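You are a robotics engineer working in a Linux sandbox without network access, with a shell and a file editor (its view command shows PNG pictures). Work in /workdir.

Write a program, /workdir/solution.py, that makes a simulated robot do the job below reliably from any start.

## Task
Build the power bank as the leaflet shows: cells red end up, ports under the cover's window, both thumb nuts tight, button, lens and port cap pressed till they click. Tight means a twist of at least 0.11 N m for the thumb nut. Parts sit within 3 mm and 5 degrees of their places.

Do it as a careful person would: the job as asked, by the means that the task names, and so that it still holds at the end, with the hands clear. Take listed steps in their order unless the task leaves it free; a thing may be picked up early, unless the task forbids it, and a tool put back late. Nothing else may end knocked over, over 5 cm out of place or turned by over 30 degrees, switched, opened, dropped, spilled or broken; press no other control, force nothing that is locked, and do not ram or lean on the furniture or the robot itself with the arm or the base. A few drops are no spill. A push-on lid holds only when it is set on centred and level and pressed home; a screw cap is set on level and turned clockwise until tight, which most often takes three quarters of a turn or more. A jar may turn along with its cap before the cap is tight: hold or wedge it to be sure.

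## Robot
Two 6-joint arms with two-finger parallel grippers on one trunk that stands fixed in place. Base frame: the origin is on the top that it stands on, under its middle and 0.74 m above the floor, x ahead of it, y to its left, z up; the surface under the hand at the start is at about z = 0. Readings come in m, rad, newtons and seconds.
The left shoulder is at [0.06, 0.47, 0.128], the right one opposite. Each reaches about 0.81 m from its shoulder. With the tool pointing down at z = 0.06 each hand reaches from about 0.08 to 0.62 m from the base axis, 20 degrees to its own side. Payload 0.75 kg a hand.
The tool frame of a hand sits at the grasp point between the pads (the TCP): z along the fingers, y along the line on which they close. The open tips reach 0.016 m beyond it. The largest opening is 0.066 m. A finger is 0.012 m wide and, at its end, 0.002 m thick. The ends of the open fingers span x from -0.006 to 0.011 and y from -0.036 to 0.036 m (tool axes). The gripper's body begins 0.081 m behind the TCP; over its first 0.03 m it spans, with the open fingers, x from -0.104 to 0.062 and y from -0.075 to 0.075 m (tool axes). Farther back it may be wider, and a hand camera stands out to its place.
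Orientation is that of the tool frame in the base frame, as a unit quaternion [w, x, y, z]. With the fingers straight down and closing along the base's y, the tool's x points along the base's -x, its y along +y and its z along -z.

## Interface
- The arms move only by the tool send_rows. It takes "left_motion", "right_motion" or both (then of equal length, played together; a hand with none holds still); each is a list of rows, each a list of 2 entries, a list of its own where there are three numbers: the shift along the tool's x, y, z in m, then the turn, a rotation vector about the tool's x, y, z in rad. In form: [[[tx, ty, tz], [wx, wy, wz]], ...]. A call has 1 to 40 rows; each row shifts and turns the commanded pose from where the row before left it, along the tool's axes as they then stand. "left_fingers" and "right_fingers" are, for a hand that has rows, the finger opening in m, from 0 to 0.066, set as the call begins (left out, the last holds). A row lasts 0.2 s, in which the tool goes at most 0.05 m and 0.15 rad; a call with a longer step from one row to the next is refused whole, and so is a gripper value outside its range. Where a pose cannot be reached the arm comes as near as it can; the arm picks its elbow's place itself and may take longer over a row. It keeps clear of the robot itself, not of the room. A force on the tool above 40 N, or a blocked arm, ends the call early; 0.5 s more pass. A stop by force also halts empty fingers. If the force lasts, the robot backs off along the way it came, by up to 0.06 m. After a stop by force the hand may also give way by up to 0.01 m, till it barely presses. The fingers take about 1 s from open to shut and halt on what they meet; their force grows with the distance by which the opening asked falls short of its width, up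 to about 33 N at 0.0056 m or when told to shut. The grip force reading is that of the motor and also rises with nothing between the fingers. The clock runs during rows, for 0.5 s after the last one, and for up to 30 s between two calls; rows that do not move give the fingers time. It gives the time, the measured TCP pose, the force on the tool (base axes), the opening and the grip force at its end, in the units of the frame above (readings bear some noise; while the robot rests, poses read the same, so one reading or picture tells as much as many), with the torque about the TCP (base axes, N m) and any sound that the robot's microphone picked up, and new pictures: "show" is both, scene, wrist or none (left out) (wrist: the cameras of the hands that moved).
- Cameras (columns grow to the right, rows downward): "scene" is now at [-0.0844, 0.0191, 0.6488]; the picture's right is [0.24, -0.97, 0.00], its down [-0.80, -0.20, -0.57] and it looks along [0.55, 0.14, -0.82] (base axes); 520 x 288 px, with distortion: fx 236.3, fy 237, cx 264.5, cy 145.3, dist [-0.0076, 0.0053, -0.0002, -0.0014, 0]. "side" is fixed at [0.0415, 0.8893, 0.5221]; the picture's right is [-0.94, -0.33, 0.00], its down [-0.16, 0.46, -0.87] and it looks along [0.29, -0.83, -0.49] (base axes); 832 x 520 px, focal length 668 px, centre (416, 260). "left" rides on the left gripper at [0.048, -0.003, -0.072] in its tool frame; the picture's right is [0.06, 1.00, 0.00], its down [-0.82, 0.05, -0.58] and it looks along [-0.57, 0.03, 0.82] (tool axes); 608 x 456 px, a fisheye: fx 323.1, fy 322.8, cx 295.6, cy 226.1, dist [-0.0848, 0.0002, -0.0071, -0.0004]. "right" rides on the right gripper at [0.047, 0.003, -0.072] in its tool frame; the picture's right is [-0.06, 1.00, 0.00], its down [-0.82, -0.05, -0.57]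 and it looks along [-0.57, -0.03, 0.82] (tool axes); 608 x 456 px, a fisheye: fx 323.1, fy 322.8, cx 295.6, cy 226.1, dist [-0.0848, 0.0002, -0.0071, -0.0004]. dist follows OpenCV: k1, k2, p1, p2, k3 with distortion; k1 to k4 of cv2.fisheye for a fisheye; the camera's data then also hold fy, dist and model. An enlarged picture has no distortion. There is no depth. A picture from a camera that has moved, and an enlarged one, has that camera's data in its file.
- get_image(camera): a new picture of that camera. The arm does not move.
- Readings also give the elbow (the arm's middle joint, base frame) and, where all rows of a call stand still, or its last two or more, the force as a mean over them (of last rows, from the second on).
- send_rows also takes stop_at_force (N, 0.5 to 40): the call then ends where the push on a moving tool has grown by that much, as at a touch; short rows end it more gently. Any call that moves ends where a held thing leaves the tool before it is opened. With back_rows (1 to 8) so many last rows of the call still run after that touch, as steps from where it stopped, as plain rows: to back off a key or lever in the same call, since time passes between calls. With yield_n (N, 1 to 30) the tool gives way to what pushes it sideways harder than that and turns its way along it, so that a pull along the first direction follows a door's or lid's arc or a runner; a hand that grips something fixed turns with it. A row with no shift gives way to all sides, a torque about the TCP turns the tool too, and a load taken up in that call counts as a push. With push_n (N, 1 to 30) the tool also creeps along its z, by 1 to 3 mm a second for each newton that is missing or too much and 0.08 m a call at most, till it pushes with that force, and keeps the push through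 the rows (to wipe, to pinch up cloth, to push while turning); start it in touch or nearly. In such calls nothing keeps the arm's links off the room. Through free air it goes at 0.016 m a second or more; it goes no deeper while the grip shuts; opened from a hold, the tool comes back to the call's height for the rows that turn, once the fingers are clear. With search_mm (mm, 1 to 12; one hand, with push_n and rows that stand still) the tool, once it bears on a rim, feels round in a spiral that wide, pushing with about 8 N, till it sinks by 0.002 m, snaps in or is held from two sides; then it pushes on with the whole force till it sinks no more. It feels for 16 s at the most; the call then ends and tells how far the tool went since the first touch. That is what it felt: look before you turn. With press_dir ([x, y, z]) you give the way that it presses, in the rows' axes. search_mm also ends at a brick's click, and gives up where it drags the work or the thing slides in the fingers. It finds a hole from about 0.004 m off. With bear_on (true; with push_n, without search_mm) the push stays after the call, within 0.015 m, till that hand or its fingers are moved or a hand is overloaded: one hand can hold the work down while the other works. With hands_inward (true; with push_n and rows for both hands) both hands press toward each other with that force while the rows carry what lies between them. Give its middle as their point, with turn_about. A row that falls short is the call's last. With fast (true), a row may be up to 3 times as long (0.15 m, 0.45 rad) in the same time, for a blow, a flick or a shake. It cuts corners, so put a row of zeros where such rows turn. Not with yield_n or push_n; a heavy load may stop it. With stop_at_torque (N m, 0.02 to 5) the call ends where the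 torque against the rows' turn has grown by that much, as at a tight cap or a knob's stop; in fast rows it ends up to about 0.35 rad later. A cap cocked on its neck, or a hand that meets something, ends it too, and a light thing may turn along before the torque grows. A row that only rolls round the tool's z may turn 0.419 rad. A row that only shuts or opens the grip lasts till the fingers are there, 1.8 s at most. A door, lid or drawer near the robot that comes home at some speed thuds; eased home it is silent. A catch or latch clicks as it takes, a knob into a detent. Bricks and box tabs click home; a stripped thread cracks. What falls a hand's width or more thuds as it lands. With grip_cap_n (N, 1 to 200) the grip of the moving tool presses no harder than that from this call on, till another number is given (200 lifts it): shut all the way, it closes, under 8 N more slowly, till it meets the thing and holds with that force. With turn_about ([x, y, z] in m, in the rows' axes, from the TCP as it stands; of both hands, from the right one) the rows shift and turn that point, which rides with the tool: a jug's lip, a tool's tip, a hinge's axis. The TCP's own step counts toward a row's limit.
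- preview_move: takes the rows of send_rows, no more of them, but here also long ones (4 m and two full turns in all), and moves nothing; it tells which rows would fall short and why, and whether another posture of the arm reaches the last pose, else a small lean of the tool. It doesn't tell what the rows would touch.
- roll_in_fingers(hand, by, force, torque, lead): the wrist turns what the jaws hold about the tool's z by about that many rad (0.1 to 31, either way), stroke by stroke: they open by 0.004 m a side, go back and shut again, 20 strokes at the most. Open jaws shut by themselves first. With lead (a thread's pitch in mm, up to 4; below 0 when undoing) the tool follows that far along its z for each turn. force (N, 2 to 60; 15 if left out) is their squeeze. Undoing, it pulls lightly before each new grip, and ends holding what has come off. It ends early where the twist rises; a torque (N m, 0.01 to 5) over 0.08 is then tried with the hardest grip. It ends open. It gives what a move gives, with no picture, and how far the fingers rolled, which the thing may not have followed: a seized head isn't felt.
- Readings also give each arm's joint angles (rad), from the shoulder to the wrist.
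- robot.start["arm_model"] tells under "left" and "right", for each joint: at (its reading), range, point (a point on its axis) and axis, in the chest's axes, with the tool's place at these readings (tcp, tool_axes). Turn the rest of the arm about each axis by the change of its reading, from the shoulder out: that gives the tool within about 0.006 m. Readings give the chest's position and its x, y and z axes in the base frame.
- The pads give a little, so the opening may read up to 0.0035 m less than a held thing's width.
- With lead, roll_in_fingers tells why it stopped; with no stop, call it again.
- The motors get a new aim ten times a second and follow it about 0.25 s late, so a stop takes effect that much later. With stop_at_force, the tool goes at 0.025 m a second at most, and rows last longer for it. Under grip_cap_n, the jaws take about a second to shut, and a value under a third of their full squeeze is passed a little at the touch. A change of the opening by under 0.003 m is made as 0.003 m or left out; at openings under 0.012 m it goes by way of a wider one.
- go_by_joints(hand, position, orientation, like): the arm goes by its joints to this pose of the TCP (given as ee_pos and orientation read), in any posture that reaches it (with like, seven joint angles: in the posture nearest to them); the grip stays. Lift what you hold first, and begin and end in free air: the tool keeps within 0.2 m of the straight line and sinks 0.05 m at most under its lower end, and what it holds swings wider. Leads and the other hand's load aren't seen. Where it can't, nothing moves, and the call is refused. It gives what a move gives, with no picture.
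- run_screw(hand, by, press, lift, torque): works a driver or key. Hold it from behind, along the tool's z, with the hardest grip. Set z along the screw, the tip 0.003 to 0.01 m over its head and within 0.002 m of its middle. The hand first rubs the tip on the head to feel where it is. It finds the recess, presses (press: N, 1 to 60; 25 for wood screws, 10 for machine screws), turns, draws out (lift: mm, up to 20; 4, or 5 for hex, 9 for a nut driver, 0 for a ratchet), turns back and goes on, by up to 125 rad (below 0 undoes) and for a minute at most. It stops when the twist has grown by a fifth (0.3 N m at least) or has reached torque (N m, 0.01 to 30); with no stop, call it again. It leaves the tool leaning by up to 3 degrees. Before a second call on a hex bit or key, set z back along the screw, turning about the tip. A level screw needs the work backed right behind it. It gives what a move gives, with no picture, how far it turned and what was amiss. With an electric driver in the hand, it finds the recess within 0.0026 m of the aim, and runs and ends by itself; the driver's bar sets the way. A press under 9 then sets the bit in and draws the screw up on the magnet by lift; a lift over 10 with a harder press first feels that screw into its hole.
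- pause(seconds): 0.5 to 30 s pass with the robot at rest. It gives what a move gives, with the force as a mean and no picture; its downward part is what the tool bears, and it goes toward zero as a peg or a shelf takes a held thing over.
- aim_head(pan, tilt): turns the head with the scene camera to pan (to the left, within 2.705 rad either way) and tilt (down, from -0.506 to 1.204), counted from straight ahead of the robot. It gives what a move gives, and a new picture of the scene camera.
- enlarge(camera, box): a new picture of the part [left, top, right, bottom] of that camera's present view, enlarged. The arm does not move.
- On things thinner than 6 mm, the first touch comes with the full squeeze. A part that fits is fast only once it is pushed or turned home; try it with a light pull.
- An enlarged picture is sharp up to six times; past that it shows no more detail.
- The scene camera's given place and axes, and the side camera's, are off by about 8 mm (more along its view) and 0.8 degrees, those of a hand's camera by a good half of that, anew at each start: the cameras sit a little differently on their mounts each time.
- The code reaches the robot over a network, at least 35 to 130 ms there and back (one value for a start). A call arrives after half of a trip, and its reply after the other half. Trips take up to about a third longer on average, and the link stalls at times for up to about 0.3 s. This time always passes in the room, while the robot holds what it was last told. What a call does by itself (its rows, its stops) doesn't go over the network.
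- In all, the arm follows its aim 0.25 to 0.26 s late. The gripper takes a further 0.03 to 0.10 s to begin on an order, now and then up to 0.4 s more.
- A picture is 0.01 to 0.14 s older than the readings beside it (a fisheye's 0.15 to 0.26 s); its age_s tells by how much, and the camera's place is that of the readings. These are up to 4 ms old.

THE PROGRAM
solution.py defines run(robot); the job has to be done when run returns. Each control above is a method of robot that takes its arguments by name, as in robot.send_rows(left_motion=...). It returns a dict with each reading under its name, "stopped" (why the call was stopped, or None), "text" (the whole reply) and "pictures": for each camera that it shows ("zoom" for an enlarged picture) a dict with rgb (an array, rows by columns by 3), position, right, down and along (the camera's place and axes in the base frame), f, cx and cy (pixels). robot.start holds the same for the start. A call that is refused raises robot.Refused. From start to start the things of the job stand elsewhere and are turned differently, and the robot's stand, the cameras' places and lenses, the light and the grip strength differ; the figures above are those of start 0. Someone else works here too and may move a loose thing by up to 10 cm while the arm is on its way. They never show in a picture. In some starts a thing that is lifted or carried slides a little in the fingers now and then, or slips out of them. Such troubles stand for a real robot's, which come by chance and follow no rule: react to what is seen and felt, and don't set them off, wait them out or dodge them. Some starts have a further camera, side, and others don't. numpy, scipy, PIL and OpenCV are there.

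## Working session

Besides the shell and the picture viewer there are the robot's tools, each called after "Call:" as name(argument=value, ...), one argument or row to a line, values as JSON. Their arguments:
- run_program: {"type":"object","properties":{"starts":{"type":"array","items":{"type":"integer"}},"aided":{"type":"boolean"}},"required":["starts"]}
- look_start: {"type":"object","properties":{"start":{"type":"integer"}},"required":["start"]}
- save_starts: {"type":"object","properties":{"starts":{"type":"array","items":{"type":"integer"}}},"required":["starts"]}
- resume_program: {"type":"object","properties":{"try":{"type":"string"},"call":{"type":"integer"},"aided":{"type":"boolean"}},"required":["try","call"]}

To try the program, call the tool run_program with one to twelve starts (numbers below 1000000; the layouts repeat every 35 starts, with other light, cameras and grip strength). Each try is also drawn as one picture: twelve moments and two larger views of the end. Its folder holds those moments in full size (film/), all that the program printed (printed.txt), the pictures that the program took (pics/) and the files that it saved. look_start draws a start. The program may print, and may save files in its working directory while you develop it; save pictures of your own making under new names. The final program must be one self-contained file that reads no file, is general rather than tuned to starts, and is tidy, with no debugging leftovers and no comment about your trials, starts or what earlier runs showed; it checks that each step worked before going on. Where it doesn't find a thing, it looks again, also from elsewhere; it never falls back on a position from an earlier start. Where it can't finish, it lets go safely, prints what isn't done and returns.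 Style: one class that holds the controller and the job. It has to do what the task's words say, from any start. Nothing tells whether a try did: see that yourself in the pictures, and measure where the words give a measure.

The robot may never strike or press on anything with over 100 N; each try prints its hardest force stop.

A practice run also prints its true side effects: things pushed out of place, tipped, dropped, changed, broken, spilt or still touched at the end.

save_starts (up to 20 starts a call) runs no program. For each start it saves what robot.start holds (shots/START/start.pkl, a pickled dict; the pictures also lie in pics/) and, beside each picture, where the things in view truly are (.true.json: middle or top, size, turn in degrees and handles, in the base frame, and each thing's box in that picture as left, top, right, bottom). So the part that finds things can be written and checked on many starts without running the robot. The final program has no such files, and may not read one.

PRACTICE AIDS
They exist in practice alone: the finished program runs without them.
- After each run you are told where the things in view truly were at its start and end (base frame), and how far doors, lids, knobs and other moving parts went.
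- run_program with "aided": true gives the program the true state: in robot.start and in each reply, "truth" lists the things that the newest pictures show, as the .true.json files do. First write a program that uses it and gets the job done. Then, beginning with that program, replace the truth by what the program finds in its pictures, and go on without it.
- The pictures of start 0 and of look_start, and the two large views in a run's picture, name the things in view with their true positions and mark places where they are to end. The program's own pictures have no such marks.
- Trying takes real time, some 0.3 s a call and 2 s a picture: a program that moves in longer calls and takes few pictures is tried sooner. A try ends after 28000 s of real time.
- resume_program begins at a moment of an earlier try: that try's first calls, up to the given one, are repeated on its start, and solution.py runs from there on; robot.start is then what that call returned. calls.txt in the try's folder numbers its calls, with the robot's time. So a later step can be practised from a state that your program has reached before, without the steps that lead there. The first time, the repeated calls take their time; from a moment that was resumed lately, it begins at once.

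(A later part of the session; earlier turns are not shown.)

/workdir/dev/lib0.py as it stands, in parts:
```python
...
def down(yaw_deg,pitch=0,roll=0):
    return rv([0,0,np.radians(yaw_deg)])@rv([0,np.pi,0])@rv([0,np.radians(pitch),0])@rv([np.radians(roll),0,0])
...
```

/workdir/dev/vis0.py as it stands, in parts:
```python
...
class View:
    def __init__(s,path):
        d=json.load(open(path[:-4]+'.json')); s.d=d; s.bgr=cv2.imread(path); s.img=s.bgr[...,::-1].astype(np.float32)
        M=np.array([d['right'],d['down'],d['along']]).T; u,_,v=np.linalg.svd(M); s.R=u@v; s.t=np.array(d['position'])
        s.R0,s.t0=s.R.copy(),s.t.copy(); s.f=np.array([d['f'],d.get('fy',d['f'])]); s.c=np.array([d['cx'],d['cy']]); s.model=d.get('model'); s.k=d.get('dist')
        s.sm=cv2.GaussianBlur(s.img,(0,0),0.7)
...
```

View /workdir/tmp/a.jpg

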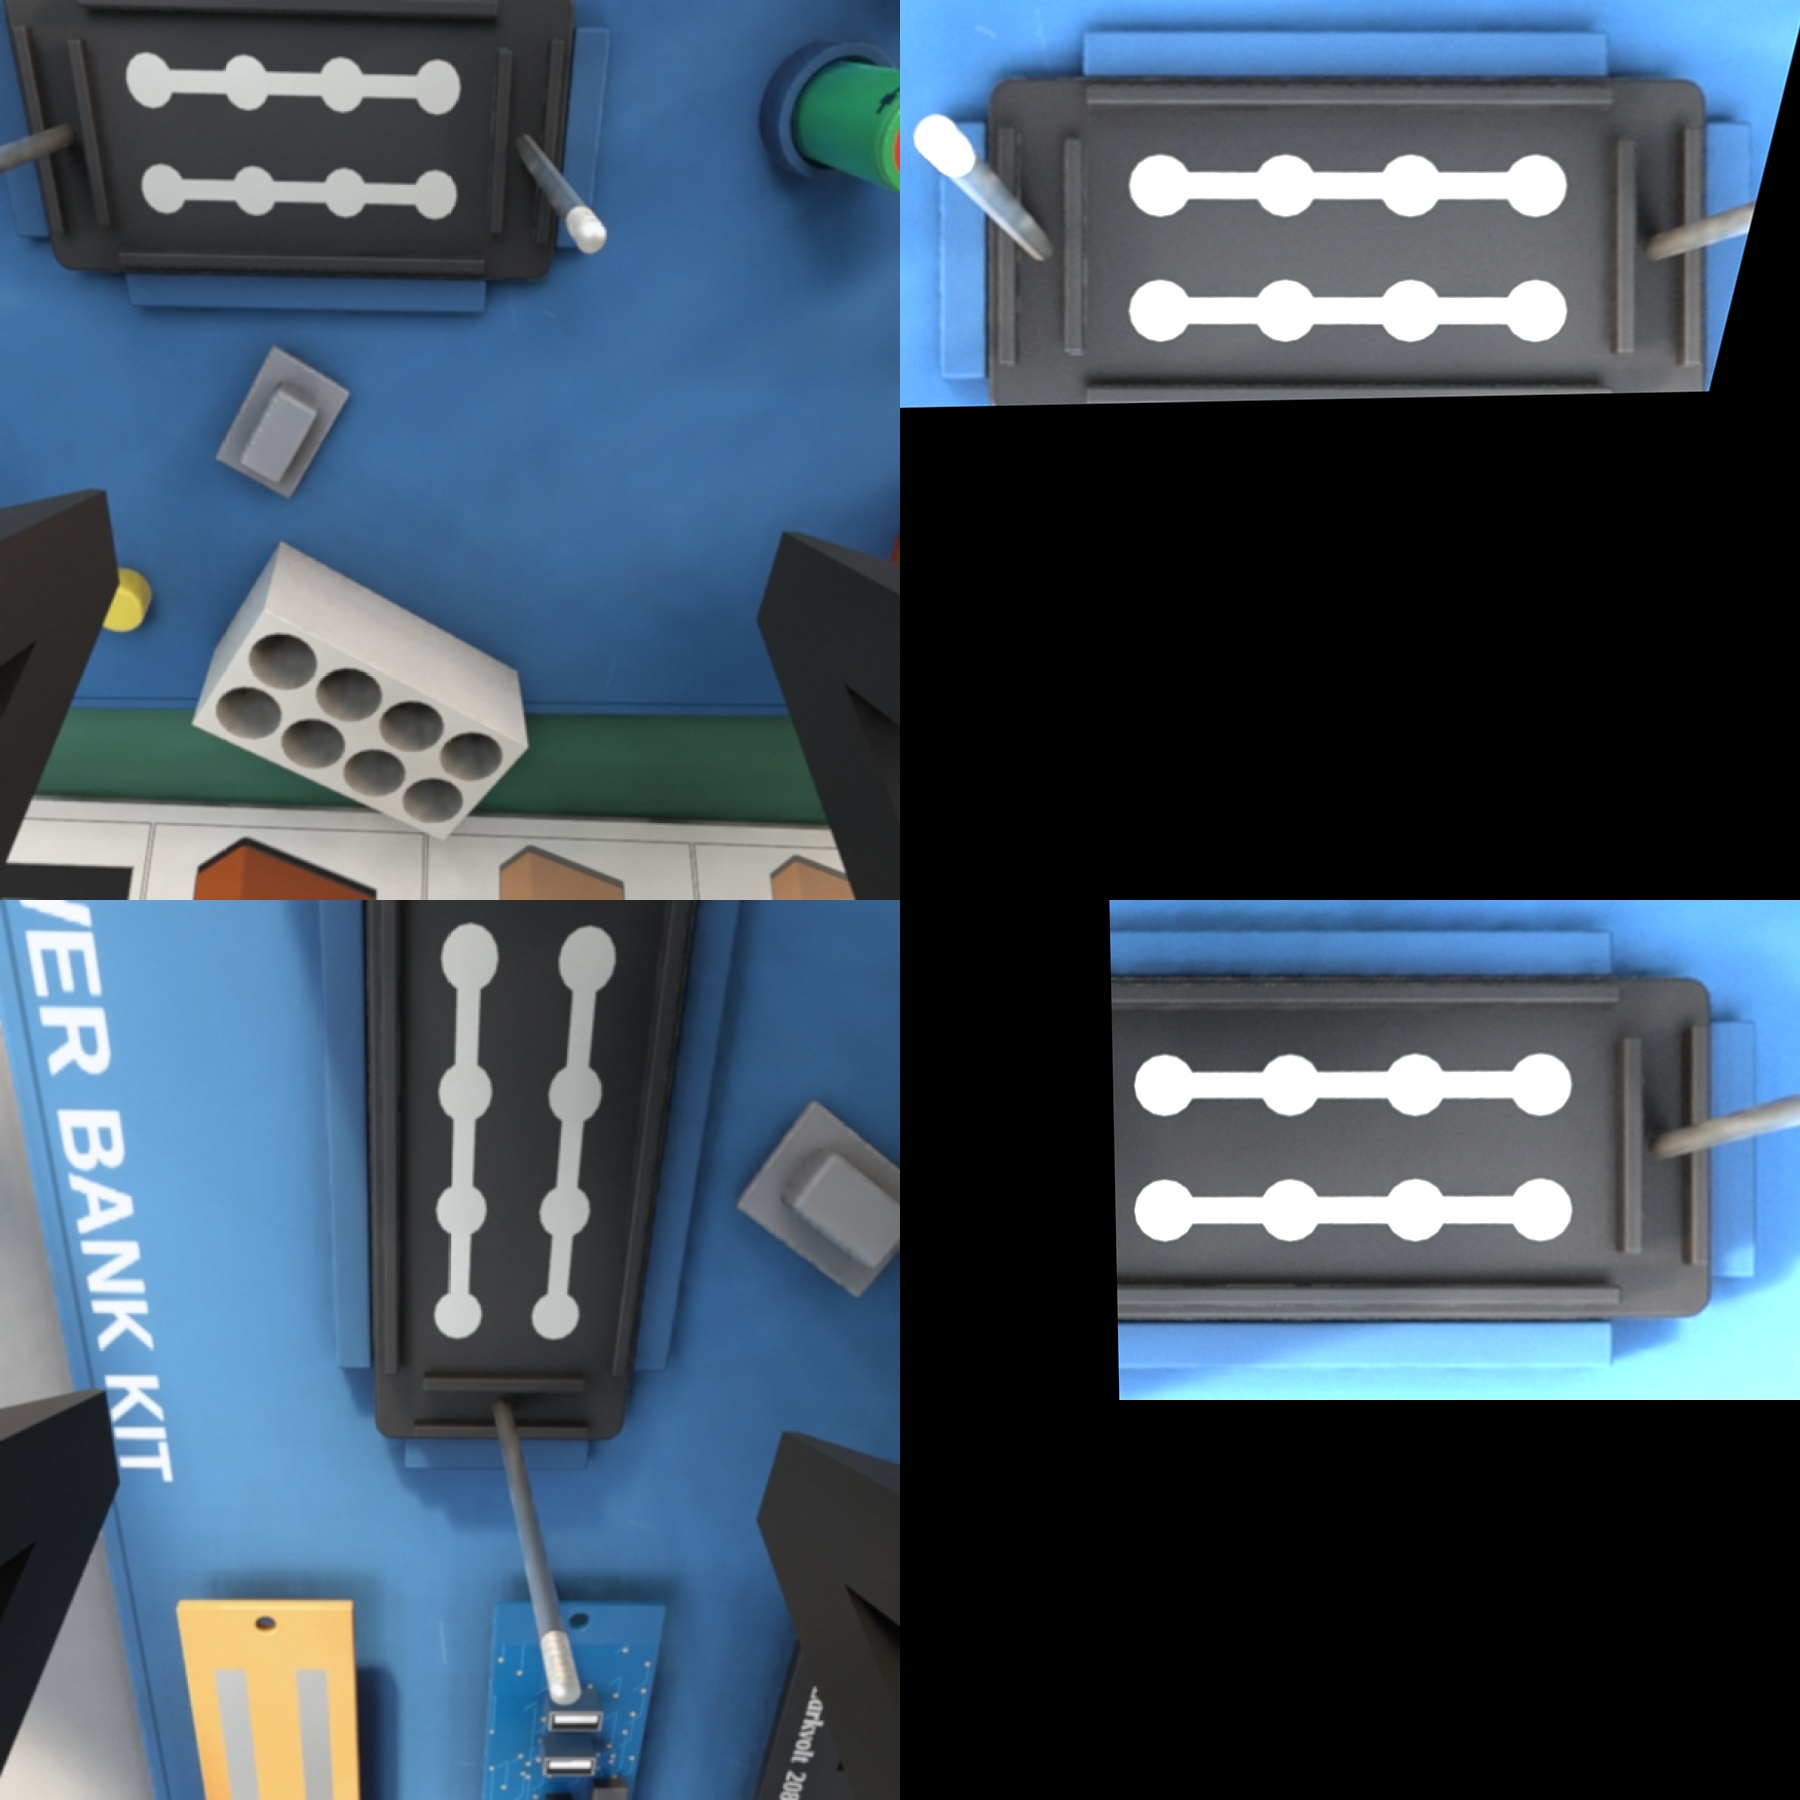

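```bash
cd /workdir; cat > src/a_geom.py <<'EOF'
"""Builds the power bank of the leaflet with two soft arms and their hand cameras.

All places are in the frame of the kit's mat (z up, the long sides along y). The
head camera finds the mat roughly; each hand camera then calibrates its own arm
against the mat. Every part is found by its colour and measured by fitting its
edges, once where it lies and once more in the hand.
"""
from types import SimpleNamespace

import cv2
import numpy as np
from scipy.spatial.transform import Rotation

MM = 0.001
DEG = np.pi / 180

# ---------------------------------------------------------------- frames


def frame(place=(0, 0, 0), turn=(0, 0, 0)):
    """A rigid transform from a place and a rotation vector."""
    pose = np.eye(4)
    pose[:3, :3] = cv2.Rodrigues(np.array(turn, float))[0]
    pose[:3, 3] = place
    return pose


def shifted(pose, x=0.0, y=0.0, z=0.0):
    return frame((x, y, z)) @ pose


def inverse(pose):
    out = np.eye(4)
    out[:3, :3] = pose[:3, :3].T
    out[:3, 3] = -out[:3, :3] @ pose[:3, 3]
    return out


def turn_of(pose):
    return Rotation.from_matrix(pose[:3, :3]).as_rotvec()


def yaw_of(pose):
    return np.arctan2(pose[1, 0] - pose[0, 1], pose[0, 0] + pose[1, 1])


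def gap(start, end):
    """The shift and the turn from one pose to another, in the axes they are given in."""
    return np.r_[end[:3, 3] - start[:3, 3], turn_of(end[:3, :3] @ start[:3, :3].T)]


def step(start, end):
    """The same in the axes of the first pose."""
    return gap(np.eye(4), inverse(start) @ end)


def between(start, end, part):
    shift, turn = np.split(gap(start, end) * part, 2)
    pose = frame(turn=turn) @ start
    pose[:3, 3] = start[:3, 3] + shift
    return pose


def carried(pose, points):
    return np.asarray(points) @ pose[:3, :3].T + pose[:3, 3]


def slopes(function, values):
    """The pose that a function gives and its derivative by each of the values."""
    pose = function(values)
    columns = [gap(pose, function(values + 1e-6 * unit)) for unit in np.eye(len(values))]
    return pose, np.array(columns).T / 1e-6


def tool_pose(place, yaw, lean=0.0, tip=0.0):
    """Fingers down. At yaw 0 the camera is on the -x side; a lean lowers it."""
    return frame(place, (0, 0, yaw)) @ frame(turn=(0, np.pi - lean, 0)) @ frame(turn=(tip, 0, 0))


# ---------------------------------------------------------------- the arms

SHOULDER = np.array([0.06, 0.47, 0.1268])
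UPPER_ARM = (0.05955, 0.0, 0.3)
FOREARM, HAND = 0.3, 0.1985
JOINT_LOW = np.array([-2.9, -1.7, 0.25, -2.0, 0.25, -2.95])
JOINT_HIGH = np.array([2.9, 1.15, 3.0, 2.0, 2.15, 2.95])
OPEN = 0.066
TIP = np.array([0.0025, 0.0, 0.016])      # the middle of the finger ends, in the tool frame


def forward(side, q):
    pose = frame(SHOULDER * (1, side, 1), (0, 0, -side * q[0])) @ frame(turn=(0, q[1], 0))
    pose = pose @ frame(UPPER_ARM, (0, q[2], 0)) @ frame((0, 0, FOREARM), (0, 0, -side * q[3]))
    return pose @ frame(turn=(0, q[4], 0)) @ frame((0, 0, HAND), (0, 0, -side * q[5]))


def joints_for(side, pose):
    wrist = pose[:3, 3] - HAND * pose[:3, 2] - SHOULDER * (1, side, 1)
    upper, kink = np.linalg.norm(UPPER_ARM), np.arctan2(UPPER_ARM[0], UPPER_ARM[2])
    bend = np.arccos(np.clip((wrist @ wrist - upper ** 2 - FOREARM ** 2) / (2 * upper * FOREARM), -1, 1))
    heading = np.arctan2(wrist[1], wrist[0])
    shoulder = (np.arctan2(np.hypot(wrist[0], wrist[1]), wrist[2]) - kink
                - np.arctan2(FOREARM * np.sin(bend), upper + FOREARM * np.cos(bend)))
    forearm = frame(turn=(0, 0, heading)) @ frame(turn=(0, shoulder + bend + kink, 0))
    rest = forearm[:3, :3].T @ pose[:3, :3]
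    return np.array([-side * heading, shoulder, bend + kink, -side * np.arctan2(rest[1, 2], rest[0, 2]),
                     np.arccos(np.clip(rest[2, 2], -1, 1)), -side * np.arctan2(rest[2, 1], -rest[2, 0])])


def friction_lag(side, q, way):
    """How far each joint stays behind its aim after moving the given way (-1, 0 or 1)."""
    radius = np.linalg.norm((forward(side, q)[:3, 3] - SHOULDER * (1, side, 1))[:2])
    width = np.array([0.0035, 0.046 * radius, 0.009, 0.003, 0.004, 0.004])
    return way * width - (0, 0.07 * (radius - 0.25), 0, 0, 0, 0)


def finger_points(opening):
    """The corners of the two fingers, in the tool frame."""
    corners = np.array([(x, y, z) for z, xs, ys in ((16.5, (-4.5, 9.5), (-0.3, 2.8)),
                                                    (-28, (-24, 25), (2.5, 22)),
                                                    (-50, (-29, 30), (3.5, 27)))
                        for x in xs for y in ys]) * MM + (0, opening / 2, 0)
    return corners, corners * (1, -1, 1)


# ---------------------------------------------------------------- cameras


def make_view(picture, pose, hidden=()):
    """A picture with its lens and pose. Hidden holds corner sets, in the camera's frame, of what blocks it."""
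    model = picture.get("model")
    view = SimpleNamespace(
        pose=pose, model=model, dist=picture.get("dist"), rgb=np.asarray(picture["rgb"], np.uint8),
        focal=np.array([picture["f"], picture.get("fy", picture["f"])]),
        centre=np.array([picture["cx"], picture["cy"]], float))
    view.smooth = cv2.GaussianBlur(view.rgb.astype(np.float32), (0, 0), 0.7)
    view.clear = np.zeros(view.rgb.shape[:2], np.uint8)
    view.clear[3:-3, 3:-3] = 1
    if model == "fisheye":
        rows, columns = np.indices(view.clear.shape)
        view.clear[np.hypot(columns - view.centre[0], rows - view.centre[1]) > 0.92 * view.focal[0]] = 0
    for corners in hidden:
        parts = np.linspace(0, 1, 5)[:, None, None, None]
        outline = pixels(view, (parts * corners[:, None] + (1 - parts) * corners[None]).reshape(-1, 3), np.eye(4))
        cv2.fillConvexPoly(view.clear, cv2.convexHull(np.clip(outline, -9999, 9999).astype(np.int32)), 0)
    return view


def given_pose(picture):
    pose = frame(picture["position"])
    axes = np.array([picture["right"], picture["down"], picture["along"]]).T
    pose[:3, :3] = Rotation.from_matrix(axes).as_matrix()
    return pose


def pixels(view, points, pose=None):
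    """Where points appear in a view."""
    local = carried(inverse(view.pose if pose is None else pose), points)
    if view.model == "fisheye":
        off_axis = np.maximum(np.hypot(local[..., 0], local[..., 1]), 1e-9)
        angle = np.minimum(np.arctan2(off_axis, local[..., 2]), 1.3)
        flat = local[..., :2] * (angle * np.polyval([*view.dist[::-1], 1], angle ** 2) / off_axis)[..., None]
    else:
        flat = local[..., :2] / np.maximum(local[..., 2:], 1e-3)
        if view.model == "radial":
            flat = flat * np.polyval([*view.dist[1::-1], 1], np.minimum((flat ** 2).sum(-1, keepdims=True), 4))
    return flat * view.focal + view.centre


def sample(image, spots, blend=cv2.INTER_LINEAR):
    grid = spots.reshape(len(spots), -1, 2).astype(np.float32)
    return cv2.remap(image, grid, None, blend).reshape(spots.shape[:-1] + image.shape[2:])


def in_sight(view, spots):
    return sample(view.clear, spots, cv2.INTER_NEAREST) > 0


# ---------------------------------------------------------------- edges
# An edge sample is a row of twelve: its place, its direction, the way to the inside,
# and the colour by which the inside exceeds the outside.

BRIGHT = np.array([0.33, 0.33, 0.33])
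REDDER = np.array([1.0, 0.0, 0.0])
WARM = np.array([0.7, 0.0, -0.7])
RED = np.array([0.7, -0.7, 0.0])
GREEN = np.array([0.0, 0.7, -0.7])
UP = np.array([0.0, 0.0, 1.0])


def edge_rows(places, directions, inward, colour):
    return np.hstack([np.broadcast_to(column, np.shape(places)) for column in (places, directions, inward, colour)])


def circle(radius, count=24, centre=(0, 0)):
    """A plan outline: points and their outward normals."""
    angles = (np.arange(count) + 0.5) * 2 * np.pi / count
    outward = np.c_[np.cos(angles), np.sin(angles), np.zeros(count)]
    return radius * outward + (*centre, 0), outward


def rectangle(half_x, half_y, spacing=3 * MM, centre=(0, 0), corner=1 * MM):
    points, normals = [], []
    for outward, reach, half in (((1, 0), half_x, half_y), ((0, 1), half_y, half_x),
                                 ((-1, 0), half_x, half_y), ((0, -1), half_y, half_x)):
        for along in np.linspace(corner - half, half - corner, max(2, int(2 * half / spacing))):
            points.append((outward[0] * reach - outward[1] * along, outward[1] * reach + outward[0] * along, 0))
            normals.append((*outward, 0))
    return np.array(points) + (*centre, 0), np.array(normals, float)


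def rim(outline, height, colour):
    points, outward = outline
    return edge_rows(points + height * UP, np.cross(UP, outward), -outward, colour)


def silhouette(outline, bottom, top, colour, eye):
    """The upper and lower border of an upright prism, as the eye sees it."""
    points, outward = outline
    facing = ((eye - points) * outward).sum(1) > 0
    return np.vstack([rim(outline, top, colour)[facing != (eye[2] > top)],
                      rim(outline, bottom, colour)[facing != (eye[2] < bottom)]])


def flanks(radius, bottom, top, colour, eye, count=12, centre=(0, 0)):
    """The two sides of an upright cylinder, as the eye sees them."""
    toward = eye[:2] - centre
    distance = np.linalg.norm(toward)
    if distance < 1.5 * radius:
        return np.zeros((0, 12))
    angles = np.arctan2(toward[1], toward[0]) + np.arccos(radius / distance) * np.repeat((1, -1), count)
    outward = np.c_[np.cos(angles), np.sin(angles), 0 * angles]
    heights = np.tile(np.linspace(bottom, top, count), 2)[:, None]
    return edge_rows(radius * outward + (*centre, 0) + heights * UP, UP, -outward, colour)


def placed(pose, edges):
    turn = pose[:3, :3].T
    return np.hstack([carried(pose, edges[:, :3]), edges[:, 3:6] @ turn, edges[:, 6:9] @ turn, edges[:, 9:]])


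def edges_in(view, model, pose):
    """The model's samples that the view shows, with their pixels and their inward normals there."""
    camera = inverse(pose) @ view.pose
    edges = model(camera[:3, 3])
    spots = pixels(view, edges[:, :3], camera)
    seen = in_sight(view, spots) & ((edges[:, :3] - camera[:3, 3]) @ camera[:3, 2] > 0.02)
    edges, spots = edges[seen], spots[seen]
    along = pixels(view, edges[:, :3] + 1e-4 * edges[:, 3:6], camera) - spots
    inward = pixels(view, edges[:, :3] + 1e-4 * edges[:, 6:9], camera) - spots
    normals = along[:, ::-1] * (1, -1) / (np.linalg.norm(along, axis=1, keepdims=True) + 1e-12)
    return edges, spots, normals * np.sign((normals * inward).sum(1, keepdims=True))


def nearest_steps(view, edges, spots, normals, reach):
    """For each sample, how far along its normal the picture has its colour step, and whether it has one."""
    offsets = np.arange(-np.ceil(reach) - 1.5, np.ceil(reach) + 1.6, 0.5)
    lines = spots[:, None] + offsets[:, None] * normals[:, None]
    profile = (sample(view.smooth, lines) * edges[:, None, 9:]).sum(2)
    rise, offsets = profile[:, 4:] - profile[:, :-4], offsets[2:-2]
    weighted = np.sqrt(np.maximum(rise, 0)) * np.exp(-0.3 * (offsets / reach) ** 2)
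    peak = (rise[:, 1:-1] >= rise[:, :-2]) & (rise[:, 1:-1] >= rise[:, 2:])
    best = np.argmax(weighted[:, 1:-1] * peak, axis=1) + 1
    each = np.arange(len(edges))
    before, top, after = rise[each, best - 1], rise[each, best], rise[each, best + 1]
    found = peak[each, best - 1] & (top > 5)
    return offsets[best] + 0.25 * (before - after) / np.minimum(before - 2 * top + after, -1e-6), found


def fit(views, model, pose, spread, reach):
    """Fits a model's pose to the views, from a pose that is off by about spread (six, in its own axes).

    Reach is how far off the edges may be at first. Gives the pose, the information that the
    pictures hold about it, and the share of the model's samples that have an edge.
    """
    first, prior = pose, np.diag(np.asarray(spread, float) ** -2)
    information, share = np.zeros((6, 6)), 0.0
    for narrowing in (1, 0.7, 0.45, 0.3, 0.15, 0.05, 0):
        rows, misses, widths, total = [], [], [], 0
        for view in views:
            edges, spots, normals = edges_in(view, model, pose)
            if not len(edges):
                continue
            camera = inverse(pose) @ view.pose
            scale = view.focal[0] / np.median(np.linalg.norm(edges[:, :3] - camera[:3, 3], axis=1))
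            width = 1.5 + scale * (0.15 * MM + narrowing * reach)
            miss, found = nearest_steps(view, edges, spots, normals, width)
            moved = pixels(view, edges[:, None, :3] + 1e-5 * np.eye(3), camera) - spots[:, None]
            slope = (moved * normals[:, None]).sum(2) / 1e-5
            rows.append(np.c_[slope, np.cross(edges[:, :3], slope)][found])
            misses.append(miss[found])
            widths.append(np.full(found.sum(), width))
            total += len(edges)
        if total < 6:
            return SimpleNamespace(pose=first, information=information, share=0.0, count=total)
        rows, misses, widths = np.vstack(rows), np.concatenate(misses), np.concatenate(widths)
        change, so_far = np.zeros(6), step(first, pose)
        for _ in range(4):
            weights = 1 / (1 + (4 * (misses - rows @ change) / widths) ** 2) / (0.3 * widths) ** 2
            information = rows.T @ (rows * weights[:, None])
            change = np.linalg.solve(information + prior, rows.T @ (weights * misses) - prior @ so_far)
        pose = pose @ frame(change[:3], change[3:])
        share = (np.abs(misses - rows @ change) < 0.4 * widths).sum() / total
    return SimpleNamespace(pose=pose, information=information, share=share, count=total)


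def scan(view, model, poses, reach, count=4):
    """Slides each pose over the table by up to reach and gives the poses whose edges match best."""
    distance = np.linalg.norm(poses[0][:3, 3] - view.pose[:3, 3])
    pitch = max(1.5 * distance / view.focal[0], reach / 18)
    blur = pitch * view.focal[0] / distance
    image = cv2.GaussianBlur(view.smooth, (0, 0), 0.7 * blur)
    axis = np.arange(-np.ceil(reach / pitch), np.ceil(reach / pitch) + 1) * pitch
    shifts = np.array([(x, y, 0) for x in axis for y in axis])
    ranked = []
    for pose in poses:
        edges, _, normals = edges_in(view, model, pose)
        thin = slice(None, None, 1 + len(edges) // 250)
        edges, normals = placed(pose, edges[thin]), normals[thin]
        if len(edges) < 6:
            continue
        spots = pixels(view, edges[:, None, :3] + shifts)
        across = 1.2 * blur * normals[:, None]
        rise = ((sample(image, spots + across) - sample(image, spots - across)) * edges[:, None, 9:]).sum(2)
        score = (np.tanh(rise / 25) * in_sight(view, spots)).mean(0).reshape(len(axis), -1).astype(np.float32)
        for index in np.flatnonzero(score == cv2.dilate(score, np.ones((5, 5)))):
            ranked.append((score.flat[index], shifted(pose, *shifts[index])))
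    return [pose for _, pose in sorted(ranked, key=lambda entry: -entry[0])[:count]]


def plan_view(view, height, low, high, grain):
    """The view as a map of the plane at that height: its colours, where it shows the plane, and each pixel's place."""
    xs, ys = np.meshgrid(np.arange(low[0], high[0], grain), np.arange(low[1], high[1], grain), indexing="ij")
    places = np.dstack([xs, ys, np.full_like(xs, height)])
    spots = pixels(view, places)
    ahead = (places - view.pose[:3, 3]) @ view.pose[:3, 2] > 0.02
    return sample(view.smooth, spots), in_sight(view, spots) & ahead, places

EOF
cat > src/b_kit.py <<'EOF'

# ---------------------------------------------------------------- the kit

MAT_LOW, MAT_HIGH, MAT_TOP = np.array([0.208, -0.140]), np.array([0.478, 0.480]), 0.008
BASE = np.array([0.308, 0.170, 0.016])            # the middle of the base plate's top
RODS = ((0, 0.052), (0, -0.052))                  # from the middle of any part of the stack
HOLES = [(x * 0.0106, y * 0.0106) for y in (-3, -1, 1, 3) for x in (1, -1)]
RESTS = {"plate": (0.251, 0.010, 0.020), "board": (0.331, 0.010, 0.020), "cover": (0.418, 0.010, 0.020)}


def plate_edges(eye):
    return np.vstack([silhouette(rectangle(22 * MM, 57 * MM), 0, 4 * MM, WARM, eye)]
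                     + [rim(rectangle(4.1 * MM, 38.15 * MM, centre=(x, 0)), 4 * MM, -WARM) for x in (-0.0106, 0.0106)]
                     + [rim(circle(2.45 * MM, 10, rod), 4 * MM, -REDDER) for rod in RODS])


def mat_edges(eye):
    """What lies fixed on the mat before the work begins: its border, the base's contacts and rods, the plate."""
    middle, half = (MAT_LOW + MAT_HIGH) / 2, (MAT_HIGH - MAT_LOW) / 2
    border = silhouette(rectangle(*half, 8 * MM, middle, 15 * MM), 0, MAT_TOP - 1 * MM, -GREEN, eye)
    border[border[:, 6] > 0.5, 9:] = (-0.4, -0.5, 0.9)
    dots = np.vstack([rim(circle(5.1 * MM, 12, hole), 0, BRIGHT) for hole in HOLES])
    base = [dots[np.abs(dots[:, 7]) < 0.8]] + [flanks(2 * MM, 0.03, 0.1, WARM, eye - BASE, 16, rod) for rod in RODS]
    return np.vstack([border, placed(frame(BASE), np.vstack(base)),
                      placed(frame(RESTS["plate"]), plate_edges(eye - RESTS["plate"]))])

EOF
cat > src/c_ctl.py <<'EOF'

# ---------------------------------------------------------------- the job

# An arm's calibration: joint offsets, the place and turn of its foot, those of its camera's mount.
CALIBRATION_SPREAD = np.r_[[0.008] * 3, [0.04] * 3, [0.015, 0.015, 0.005], [0.008, 0.008, 0.02], [0.003] * 3, [0.008] * 3]
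VIEW_NOISE = np.r_[[0.2 * MM] * 3, [0.0008] * 3]
TRAVEL = 0.19                                     # a tool height above everything on the mat
SHAKE = (14, 14, -9, -9, 5, 5, 0)                 # mrad; frees the joints from their friction


class Unfinished(Exception):
    """A step that could not be done."""


class PowerBankBuilder:
    """Calibrates the arms, then fetches and fits the parts in the leaflet's order."""

    def __init__(self, robot):
        self.robot = robot
        self.left, self.right = self.arms = [
            SimpleNamespace(name=name, side=side, q=None, aim=None, way=np.zeros(6), trim=np.zeros(6), opening=OPEN,
                            width=OPEN, force=np.zeros(3), adrift=False, held=None, foot=np.eye(4), mount=None,
                            calibration=np.zeros(18), sightings=[])
            for name, side in (("left", 1), ("right", -1))]
        self.read(robot.start)
        for arm in self.arms:
            arm.aim = arm.q.copy()
            arm.mount = inverse(forward(arm.side, arm.q)) @ given_pose(self.picture(arm.name))

    # ---- readings and moves

    def read(self, reply):
        """Takes in a reply. The joint angles are refined by the finer reading of the tool's pose."""
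        for arm in self.arms:
            q = np.delete(reply[arm.name + "_joint angles"], 2)
            told = frame(reply[arm.name + "_ee_pos"])
            told[:3, :3] = Rotation.from_quat(np.roll(reply[arm.name + "_orientation"], -1)).as_matrix()
            pose, slope = slopes(lambda joints: forward(arm.side, joints), q)
            weighted = slope.T * np.r_[[1e8] * 3, [1e6] * 3]
            arm.q = q + np.linalg.solve(weighted @ slope + 2e6 * np.eye(6), weighted @ gap(pose, told))
            arm.width = reply[arm.name + "_grip_width"]
            arm.force = np.array(reply[arm.name + "_ft_force"])
        return reply

    def tool(self, arm, q=None, calibration=None):
        """The tool's true pose on the mat."""
        c = arm.calibration if calibration is None else calibration
        return frame(c[6:9], c[9:12]) @ arm.foot @ forward(arm.side, (arm.q if q is None else q) + c[:6])

    def mount(self, arm, calibration=None):
        c = arm.calibration if calibration is None else calibration
        return frame(c[12:15], c[15:]) @ arm.mount

    def joints(self, arm, pose):
        """The joint readings at which the tool truly has this pose."""
        c = arm.calibration
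        return joints_for(arm.side, inverse(frame(c[6:9], c[9:12]) @ arm.foot) @ pose) - c[:6]

    def reaches(self, arm, pose):
        q = self.joints(arm, pose)
        return bool(np.all(q > JOINT_LOW) and np.all(q < JOINT_HIGH) and q[2] + arm.calibration[2] > 0.4)

    def send(self, arm, aims, fingers=None, **options):
        """Runs the arm through these joint aims, one row each."""
        rows, pose = [], forward(arm.side, arm.aim)
        for aim in aims:
            target = forward(arm.side, aim)
            change = step(pose, target)
            count = int(max(np.linalg.norm(change[:3]) / 0.048, np.linalg.norm(change[3:]) / 0.145)) + 1
            stops = [between(pose, target, part / count) for part in range(count + 1)]
            rows += [step(a, b).reshape(2, 3).tolist() for a, b in zip(stops, stops[1:])]
            pose, arm.aim = target, aim
        if fingers is not None:
            arm.opening = options[arm.name + "_fingers"] = float(np.clip(fingers, 0, OPEN))
        for first in range(0, len(rows), 40):
            reply = self.read(self.robot.send_rows(**{arm.name + "_motion": rows[first:first + 40]}, **options))
            if reply["stopped"]:
                self.lose_aim(arm)
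                break
        return reply

    def lose_aim(self, arm):
        """After a move that the robot steered itself, its aim is known only to be near the tool."""
        arm.way, arm.adrift = np.zeros(6), True
        arm.aim = arm.q + self.lag(arm, arm.q)

    def lag(self, arm, q):
        return friction_lag(arm.side, q, arm.way) + arm.trim

    def follow(self, arm, path, **options):
        """Runs the arm through these joint angles, aiming ahead of them by what friction holds back."""
        aims, last = [], arm.q
        for q in path:
            moved = np.abs(q - last) > 0.0015
            arm.way = np.where(moved, np.sign(q - last), arm.way)
            last = np.where(moved, q, last)
            aims.append(q + self.lag(arm, q))
        return self.send(arm, aims, **options)

    def move(self, arm, *poses, pace=0.04, **options):
        """Moves the tool in straight lines through the poses, by pace a row, and eases into the last."""
        path, start = [], self.tool(arm)
        for pose in poses:
            change = gap(start, pose)
            swing = np.abs(self.joints(arm, pose) - self.joints(arm, start)).max()
            count = int(max(np.linalg.norm(change[:3]) / pace, max(swing, np.linalg.norm(change[3:])) / 0.13)) + 1
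            parts = np.arange(1, count + 1) / count
            if pose is poses[-1] and np.linalg.norm(change[:3]) / count > 0.012:
                parts = np.r_[parts[:-1], 1 - 0.3 / count, 1]
            path += [self.joints(arm, self.blend(arm, start, pose, part)) for part in parts]
            start = pose
        return self.follow(arm, path, **options)

    def blend(self, arm, start, end, part):
        """A pose on the way; the wrist turns the way round that its joints allow."""
        first, last = self.joints(arm, start), self.joints(arm, end)
        if np.abs(last - first)[3:].max() < 0.5:
            return between(start, end, part)
        pose = self.tool(arm, first + part * (last - first))
        pose[:3, 3] = start[:3, 3] + part * (end[:3, 3] - start[:3, 3])
        return pose

    def anchor(self, arm):
        """In free air, makes the robot's aim a known one again."""
        pose = forward(arm.side, arm.aim)
        try:
            self.read(self.robot.go_by_joints(
                hand=arm.name, position=pose[:3, 3].tolist(), like=np.insert(arm.q, 2, 0).tolist(),
                orientation=np.roll(Rotation.from_matrix(pose[:3, :3]).as_quat(), 1).tolist()))
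            arm.adrift = False
        except self.robot.Refused:
            pass

    # ---- pictures

    def picture(self, camera, box=None):
        if box is None:
            return self.robot.get_image(camera=camera)["pictures"][camera]
        return self.robot.enlarge(camera=camera, box=[int(side) for side in box])["pictures"]["zoom"]

    def look(self, arm, box=None):
        """A view of the hand's camera, with the fingers masked out."""
        mount = self.mount(arm)
        fingers = [carried(inverse(mount), corners) for corners in finger_points(arm.width)]
        return make_view(self.picture(arm.name, box), self.tool(arm) @ mount, fingers)

    def close_look(self, arm, wide, points):
        """An enlarged view of the points."""
        spots = pixels(wide, points)
        size = np.array(wide.clear.shape[::-1])
        side = np.clip(np.ptp(spots, axis=0).max() + 24, 104, size[1])
        corner = np.clip((spots.min(0) + spots.max(0) - side) / 2, 0, size - side)
        view = self.look(arm, np.r_[corner, corner + side])
        view.centre += 0.5 * view.focal / wide.focal
        return view

    # ---- calibration

    def find_mat(self):
        """Places the mat roughly from the head camera, by its blue and its orange plate."""
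        picture = self.picture("scene")
        view, grain, low = make_view(picture, given_pose(picture)), 4 * MM, np.array([-0.05, -0.6])
        colours, shown, _ = plan_view(view, MAT_TOP, low, (0.75, 0.9), grain)
        red, green, blue = np.moveaxis(colours / (colours.sum(2, keepdims=True) + 30), 2, 0)
        evidence = np.where(blue - np.maximum(green, red + 0.06) > 0.04, 1.0, -0.6 * (colours.sum(2) > 170)) * shown
        size = np.round((MAT_HIGH - MAT_LOW) / grain).astype(int)
        best = (0, None)
        for yaw in np.arange(-20, 21, 2) * DEG:
            template = np.zeros(size + 50, np.float32)
            corners = carried(frame(turn=(0, 0, yaw)), [(x, y, 0) for x, y in ((1, 1), (1, -1), (-1, -1), (-1, 1))]
                              * np.r_[size / 2, 0])[:, :2] + (size + 49) / 2
            cv2.fillConvexPoly(template, np.round(corners[:, ::-1]).astype(np.int32), 1)
            score = cv2.matchTemplate(evidence.astype(np.float32), template, cv2.TM_CCORR) / template.sum()
            if score.max() > best[0]:
                middle = low + (np.array(np.unravel_index(score.argmax(), score.shape)) + (size + 49) / 2) * grain
                best = score.max(), frame((*middle, 0), (0, 0, yaw)) @ frame((*(MAT_LOW + MAT_HIGH) / -2, 0))
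        if best[0] < 0.15:
            return False
        guesses = [fit([view], mat_edges, pose, (0.02, 0.02, 0.001, 0.002, 0.002, 0.05), 8 * MM)
                   for pose in scan(view, mat_edges, [best[1]], 0.03)]
        mat = max(guesses, key=lambda guess: guess.share).pose
        for arm in self.arms:
            arm.foot = inverse(frame((*mat[:2, 3], 0), (0, 0, yaw_of(mat))))
        return True

    def solve_calibration(self, arm):
        """Fits the arm's calibration to all its sightings of the mat and gives its covariance."""
        for _ in range(2):
            information = np.diag(CALIBRATION_SPREAD ** -2)
            pull = -information @ arm.calibration
            for q, camera, weight in arm.sightings:
                pose, slope = slopes(lambda c: self.tool(arm, q, c) @ self.mount(arm, c), arm.calibration)
                miss = gap(pose, camera)
                weight = weight / (1 + miss @ weight @ miss / 30) if len(arm.sightings) > 3 else weight
                information += slope.T @ weight @ slope
                pull += slope.T @ weight @ miss
            arm.calibration = arm.calibration + np.linalg.solve(information, pull)
        return np.linalg.inv(information)

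    def sight_mat(self, arm, covariance):
        """Measures the camera's pose against the mat and adds it to the arm's sightings, if the fit is good."""
        view = self.look(arm)
        slope = slopes(lambda c: self.tool(arm, None, c) @ self.mount(arm, c), arm.calibration)[1]
        spread = np.sqrt(np.diag(slope @ covariance @ slope.T)) + VIEW_NOISE
        doubt = 2 * (spread[:3].max() + 0.25 * spread[3:].max())
        pivot = frame((*view.pose[:2, 3], 0))
        model = lambda eye: placed(inverse(pivot), mat_edges(eye + pivot[:3, 3]))
        starts = [pivot]
        if doubt > 5 * MM:
            turns = [pivot @ frame(turn=(0, 0, yaw)) for yaw in np.array((0, -1.2, 1.2)) * spread[5]]
            starts = scan(view, model, turns, min(doubt, 0.045), 6)
        found = max((fit([view], model, start, (0.02,) * 3 + (0.06,) * 3, min(doubt + 2 * MM, 7 * MM)) for start in starts),
                    key=lambda guess: guess.share * guess.count, default=None)
        if found is None or found.share < 0.5:
            return None
        camera = pivot @ inverse(found.pose) @ view.pose
        lever = np.eye(6)
        lever[:3, 3:] = np.cross(camera[:3, 3] - pivot[:3, 3], np.eye(3))
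        scatter = lever @ np.linalg.inv(found.information + np.eye(6)) @ lever.T + np.diag(VIEW_NOISE ** 2)
        arm.sightings.append((arm.q, camera, np.linalg.inv(scatter)))
        return view

EOF
cat > dev/build.py <<'EOF'
import glob
open('/workdir/dev/main.py','w').write(''.join(open(f).read() for f in sorted(glob.glob('/workdir/src/*.py'))))
EOF
python3 dev/build.py; cat > dev/t7.py <<'EOF'
import sys,pickle,time,json;sys.path.insert(0,'dev')
from main import *
for i in range(35):
    s=pickle.load(open(f'shots/{i}/start.pkl','rb'))
    class R:
        start=s
        def get_image(self,camera): return s
    b=PowerBankBuilder(R());t=time.time();ok=b.find_mat();t=time.time()-t
    tr=[x for x in json.load(open(f'shots/{i}/pics/000_scene.true.json'))['things'] if x['name']=='contact plate'][0]['centre']
    m=inverse(b.left.foot);print(i,ok,round(t,2),np.round((carried(m,RESTS['plate'])-tr)[:2]*1000,1),round(yaw_of(m)/DEG,1),tr,s['left_ee_pos'],s['right_ee_pos'])
EOF
python3 dev/t7.py
```

```text
0 True 0.15 [ 6.7 -2.1] 0.4 [0.251, 0.01, 0.022] [0.3269, 0.2625, 0.267] [0.3536, -0.0304, 0.2186]
1 True 0.09 [-10.   -5.2] -0.1 [0.251, 0.01, 0.022] [0.3515, 0.3785, 0.2934] [0.396, -0.4702, 0.2047]
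2 True 0.11 [-11.6   9.9] -0.3 [0.251, 0.01, 0.022] [0.3675, 0.3142, 0.2581] [0.3958, -0.4695, 0.2043]
3 True 0.1 [12.2  7.2] -1.0 [0.251, 0.06, 0.022] [0.3103, 0.4183, 0.3058] [0.3959, -0.4695, 0.2047]
4 True 0.11 [-5.6  2.2] 1.0 [0.251, 0.01, 0.022] [0.3667, 0.3969, 0.2709] [0.396, -0.4705, 0.2043]
5 True 0.17 [-9.5  2.3] -0.5 [0.251, 0.01, 0.022] [0.3181, 0.3629, 0.2438] [0.29, -0.0012, 0.2184]
6 True 0.09 [0.2 6.9] -0.2 [0.251, 0.01, 0.022] [0.311, 0.3648, 0.3183] [0.3957, -0.47, 0.2048]
7 True 0.11 [14.2 10.1] 0.2 [0.251, 0.01, 0.022] [0.3101, 0.3343, 0.2797] [0.3957, -0.4707, 0.2043]
8 True 0.1 [16.8  2.6] 0.2 [0.251, 0.06, 0.022] [0.3795, 0.424, 0.2443] [0.3959, -0.4694, 0.2045]
9 True 0.09 [-2.5 -4.3] -0.8 [0.251, -0.04, 0.022] [0.3066, 0.2852, 0.3262] [0.3522, -0.0375, 0.2181]
10 True 0.12 [ 4.2 -1.8] 0.3 [0.251, 0.06, 0.022] [0.3328, 0.4839, 0.2937] [0.3959, -0.4698, 0.2048]
11 True 0.12 [ 1.4 18. ] -0.4 [0.251, 0.01, 0.022] [0.3598, 0.3899, 0.2949] [0.3959, -0.4695, 0.2047]
12 True 0.14 [11.7 -3.9] 0.1 [0.251, -0.04, 0.022] [0.357, 0.2782, 0.2469] [0.2893, -0.0215, 0.2192]
13 True 0.09 [10.2  3.7] 1.0 [0.251, 0.06, 0.022] [0.3325, 0.4023, 0.2666] [0.3957, -0.4697, 0.2043]
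14 True 0.09 [9.8 0.8] -0.7 [0.251, 0.01, 0.022] [0.3194, 0.3159, 0.327] [0.29, 0.0025, 0.2189]
15 True 0.1 [-1.3 10.2] 0.4 [0.251, 0.01, 0.022] [0.3232, 0.3529, 0.3083] [0.3956, -0.4695, 0.2046]
16 True 0.09 [-8.9 -3.4] 0.4 [0.251, -0.04, 0.022] [0.287, 0.2084, 0.323] [0.2888, -0.023, 0.2188]
17 True 0.09 [-3.6 -1.4] 0.1 [0.251, 0.01, 0.022] [0.3154, 0.3858, 0.3429] [0.3961, -0.4696, 0.2046]
18 True 0.1 [ -6.9 -13. ] -0.9 [0.251, -0.04, 0.022] [0.3097, 0.2822, 0.3193] [0.3526, -0.0365, 0.2191]
19 True 0.09 [-8.7  4.7] 0.4 [0.251, -0.04, 0.022] [0.3083, 0.2841, 0.3254] [0.2872, -0.0419, 0.2429]
20 True 0.11 [ 4.7 -1.1] -0.6 [0.251, 0.01, 0.022] [0.2791, 0.3113, 0.3386] [0.2896, -0.0165, 0.2189]
21 True 0.08 [-1.8 -1.8] -0.4 [0.251, 0.01, 0.022] [0.357, 0.3482, 0.2447] [0.2897, -0.0078, 0.2195]
22 True 0.09 [ 2.6 -4.8] -0.3 [0.251, 0.01, 0.022] [0.3254, 0.3761, 0.3026] [0.3962, -0.4701, 0.2048]
23 True 0.07 [ 0.6 -8.3] -0.6 [0.251, 0.01, 0.022] [0.2773, 0.3137, 0.349] [0.2898, 0.0053, 0.2186]
24 True 0.08 [0.5 7.2] -0.2 [0.251, 0.11, 0.022] [0.3035, 0.4616, 0.3385] [0.3957, -0.47, 0.2054]
25 True 0.15 [ 8.9 12.1] 0.3 [0.251, 0.01, 0.022] [0.3115, 0.3294, 0.3197] [0.3961, -0.4701, 0.2044]
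26 True 0.08 [15.   3.2] 0.2 [0.251, 0.01, 0.022] [0.292, 0.3, 0.2976] [0.2896, -0.0169, 0.2187]
27 True 0.1 [ 4.8 13.1] -0.1 [0.251, 0.01, 0.022] [0.2764, 0.3144, 0.3347] [0.396, -0.4698, 0.2047]
28 True 0.07 [-6.3 -0.3] 0.7 [0.251, 0.01, 0.022] [0.336, 0.321, 0.3134] [0.2899, 0.0004, 0.2186]
29 True 0.11 [9.1 2.5] -0.3 [0.251, 0.01, 0.022] [0.3605, 0.4537, 0.2613] [0.3955, -0.4703, 0.2041]
30 True 0.11 [-12.5  21.2] 0.4 [0.251, 0.01, 0.022] [0.3262, 0.3153, 0.3068] [0.3959, -0.4698, 0.2045]
31 True 0.09 [-8.4  8.2] 0.8 [0.251, 0.01, 0.022] [0.2876, 0.3048, 0.3258] [0.3958, -0.4699, 0.2046]
32 True 0.08 [-1.4  7.8] 1.0 [0.251, 0.01, 0.022] [0.2745, 0.371, 0.349] [0.3959, -0.4702, 0.2047]
33 True 0.12 [-5.6 -8.8] -0.9 [0.251, 0.01, 0.022] [0.3096, 0.2818, 0.339] [0.2899, -0.0167, 0.2399]
34 True 0.09 [3.6 5.7] -1.1 [0.251, 0.06, 0.022] [0.3377, 0.4323, 0.2791] [0.3956, -0.4703, 0.2039]
```

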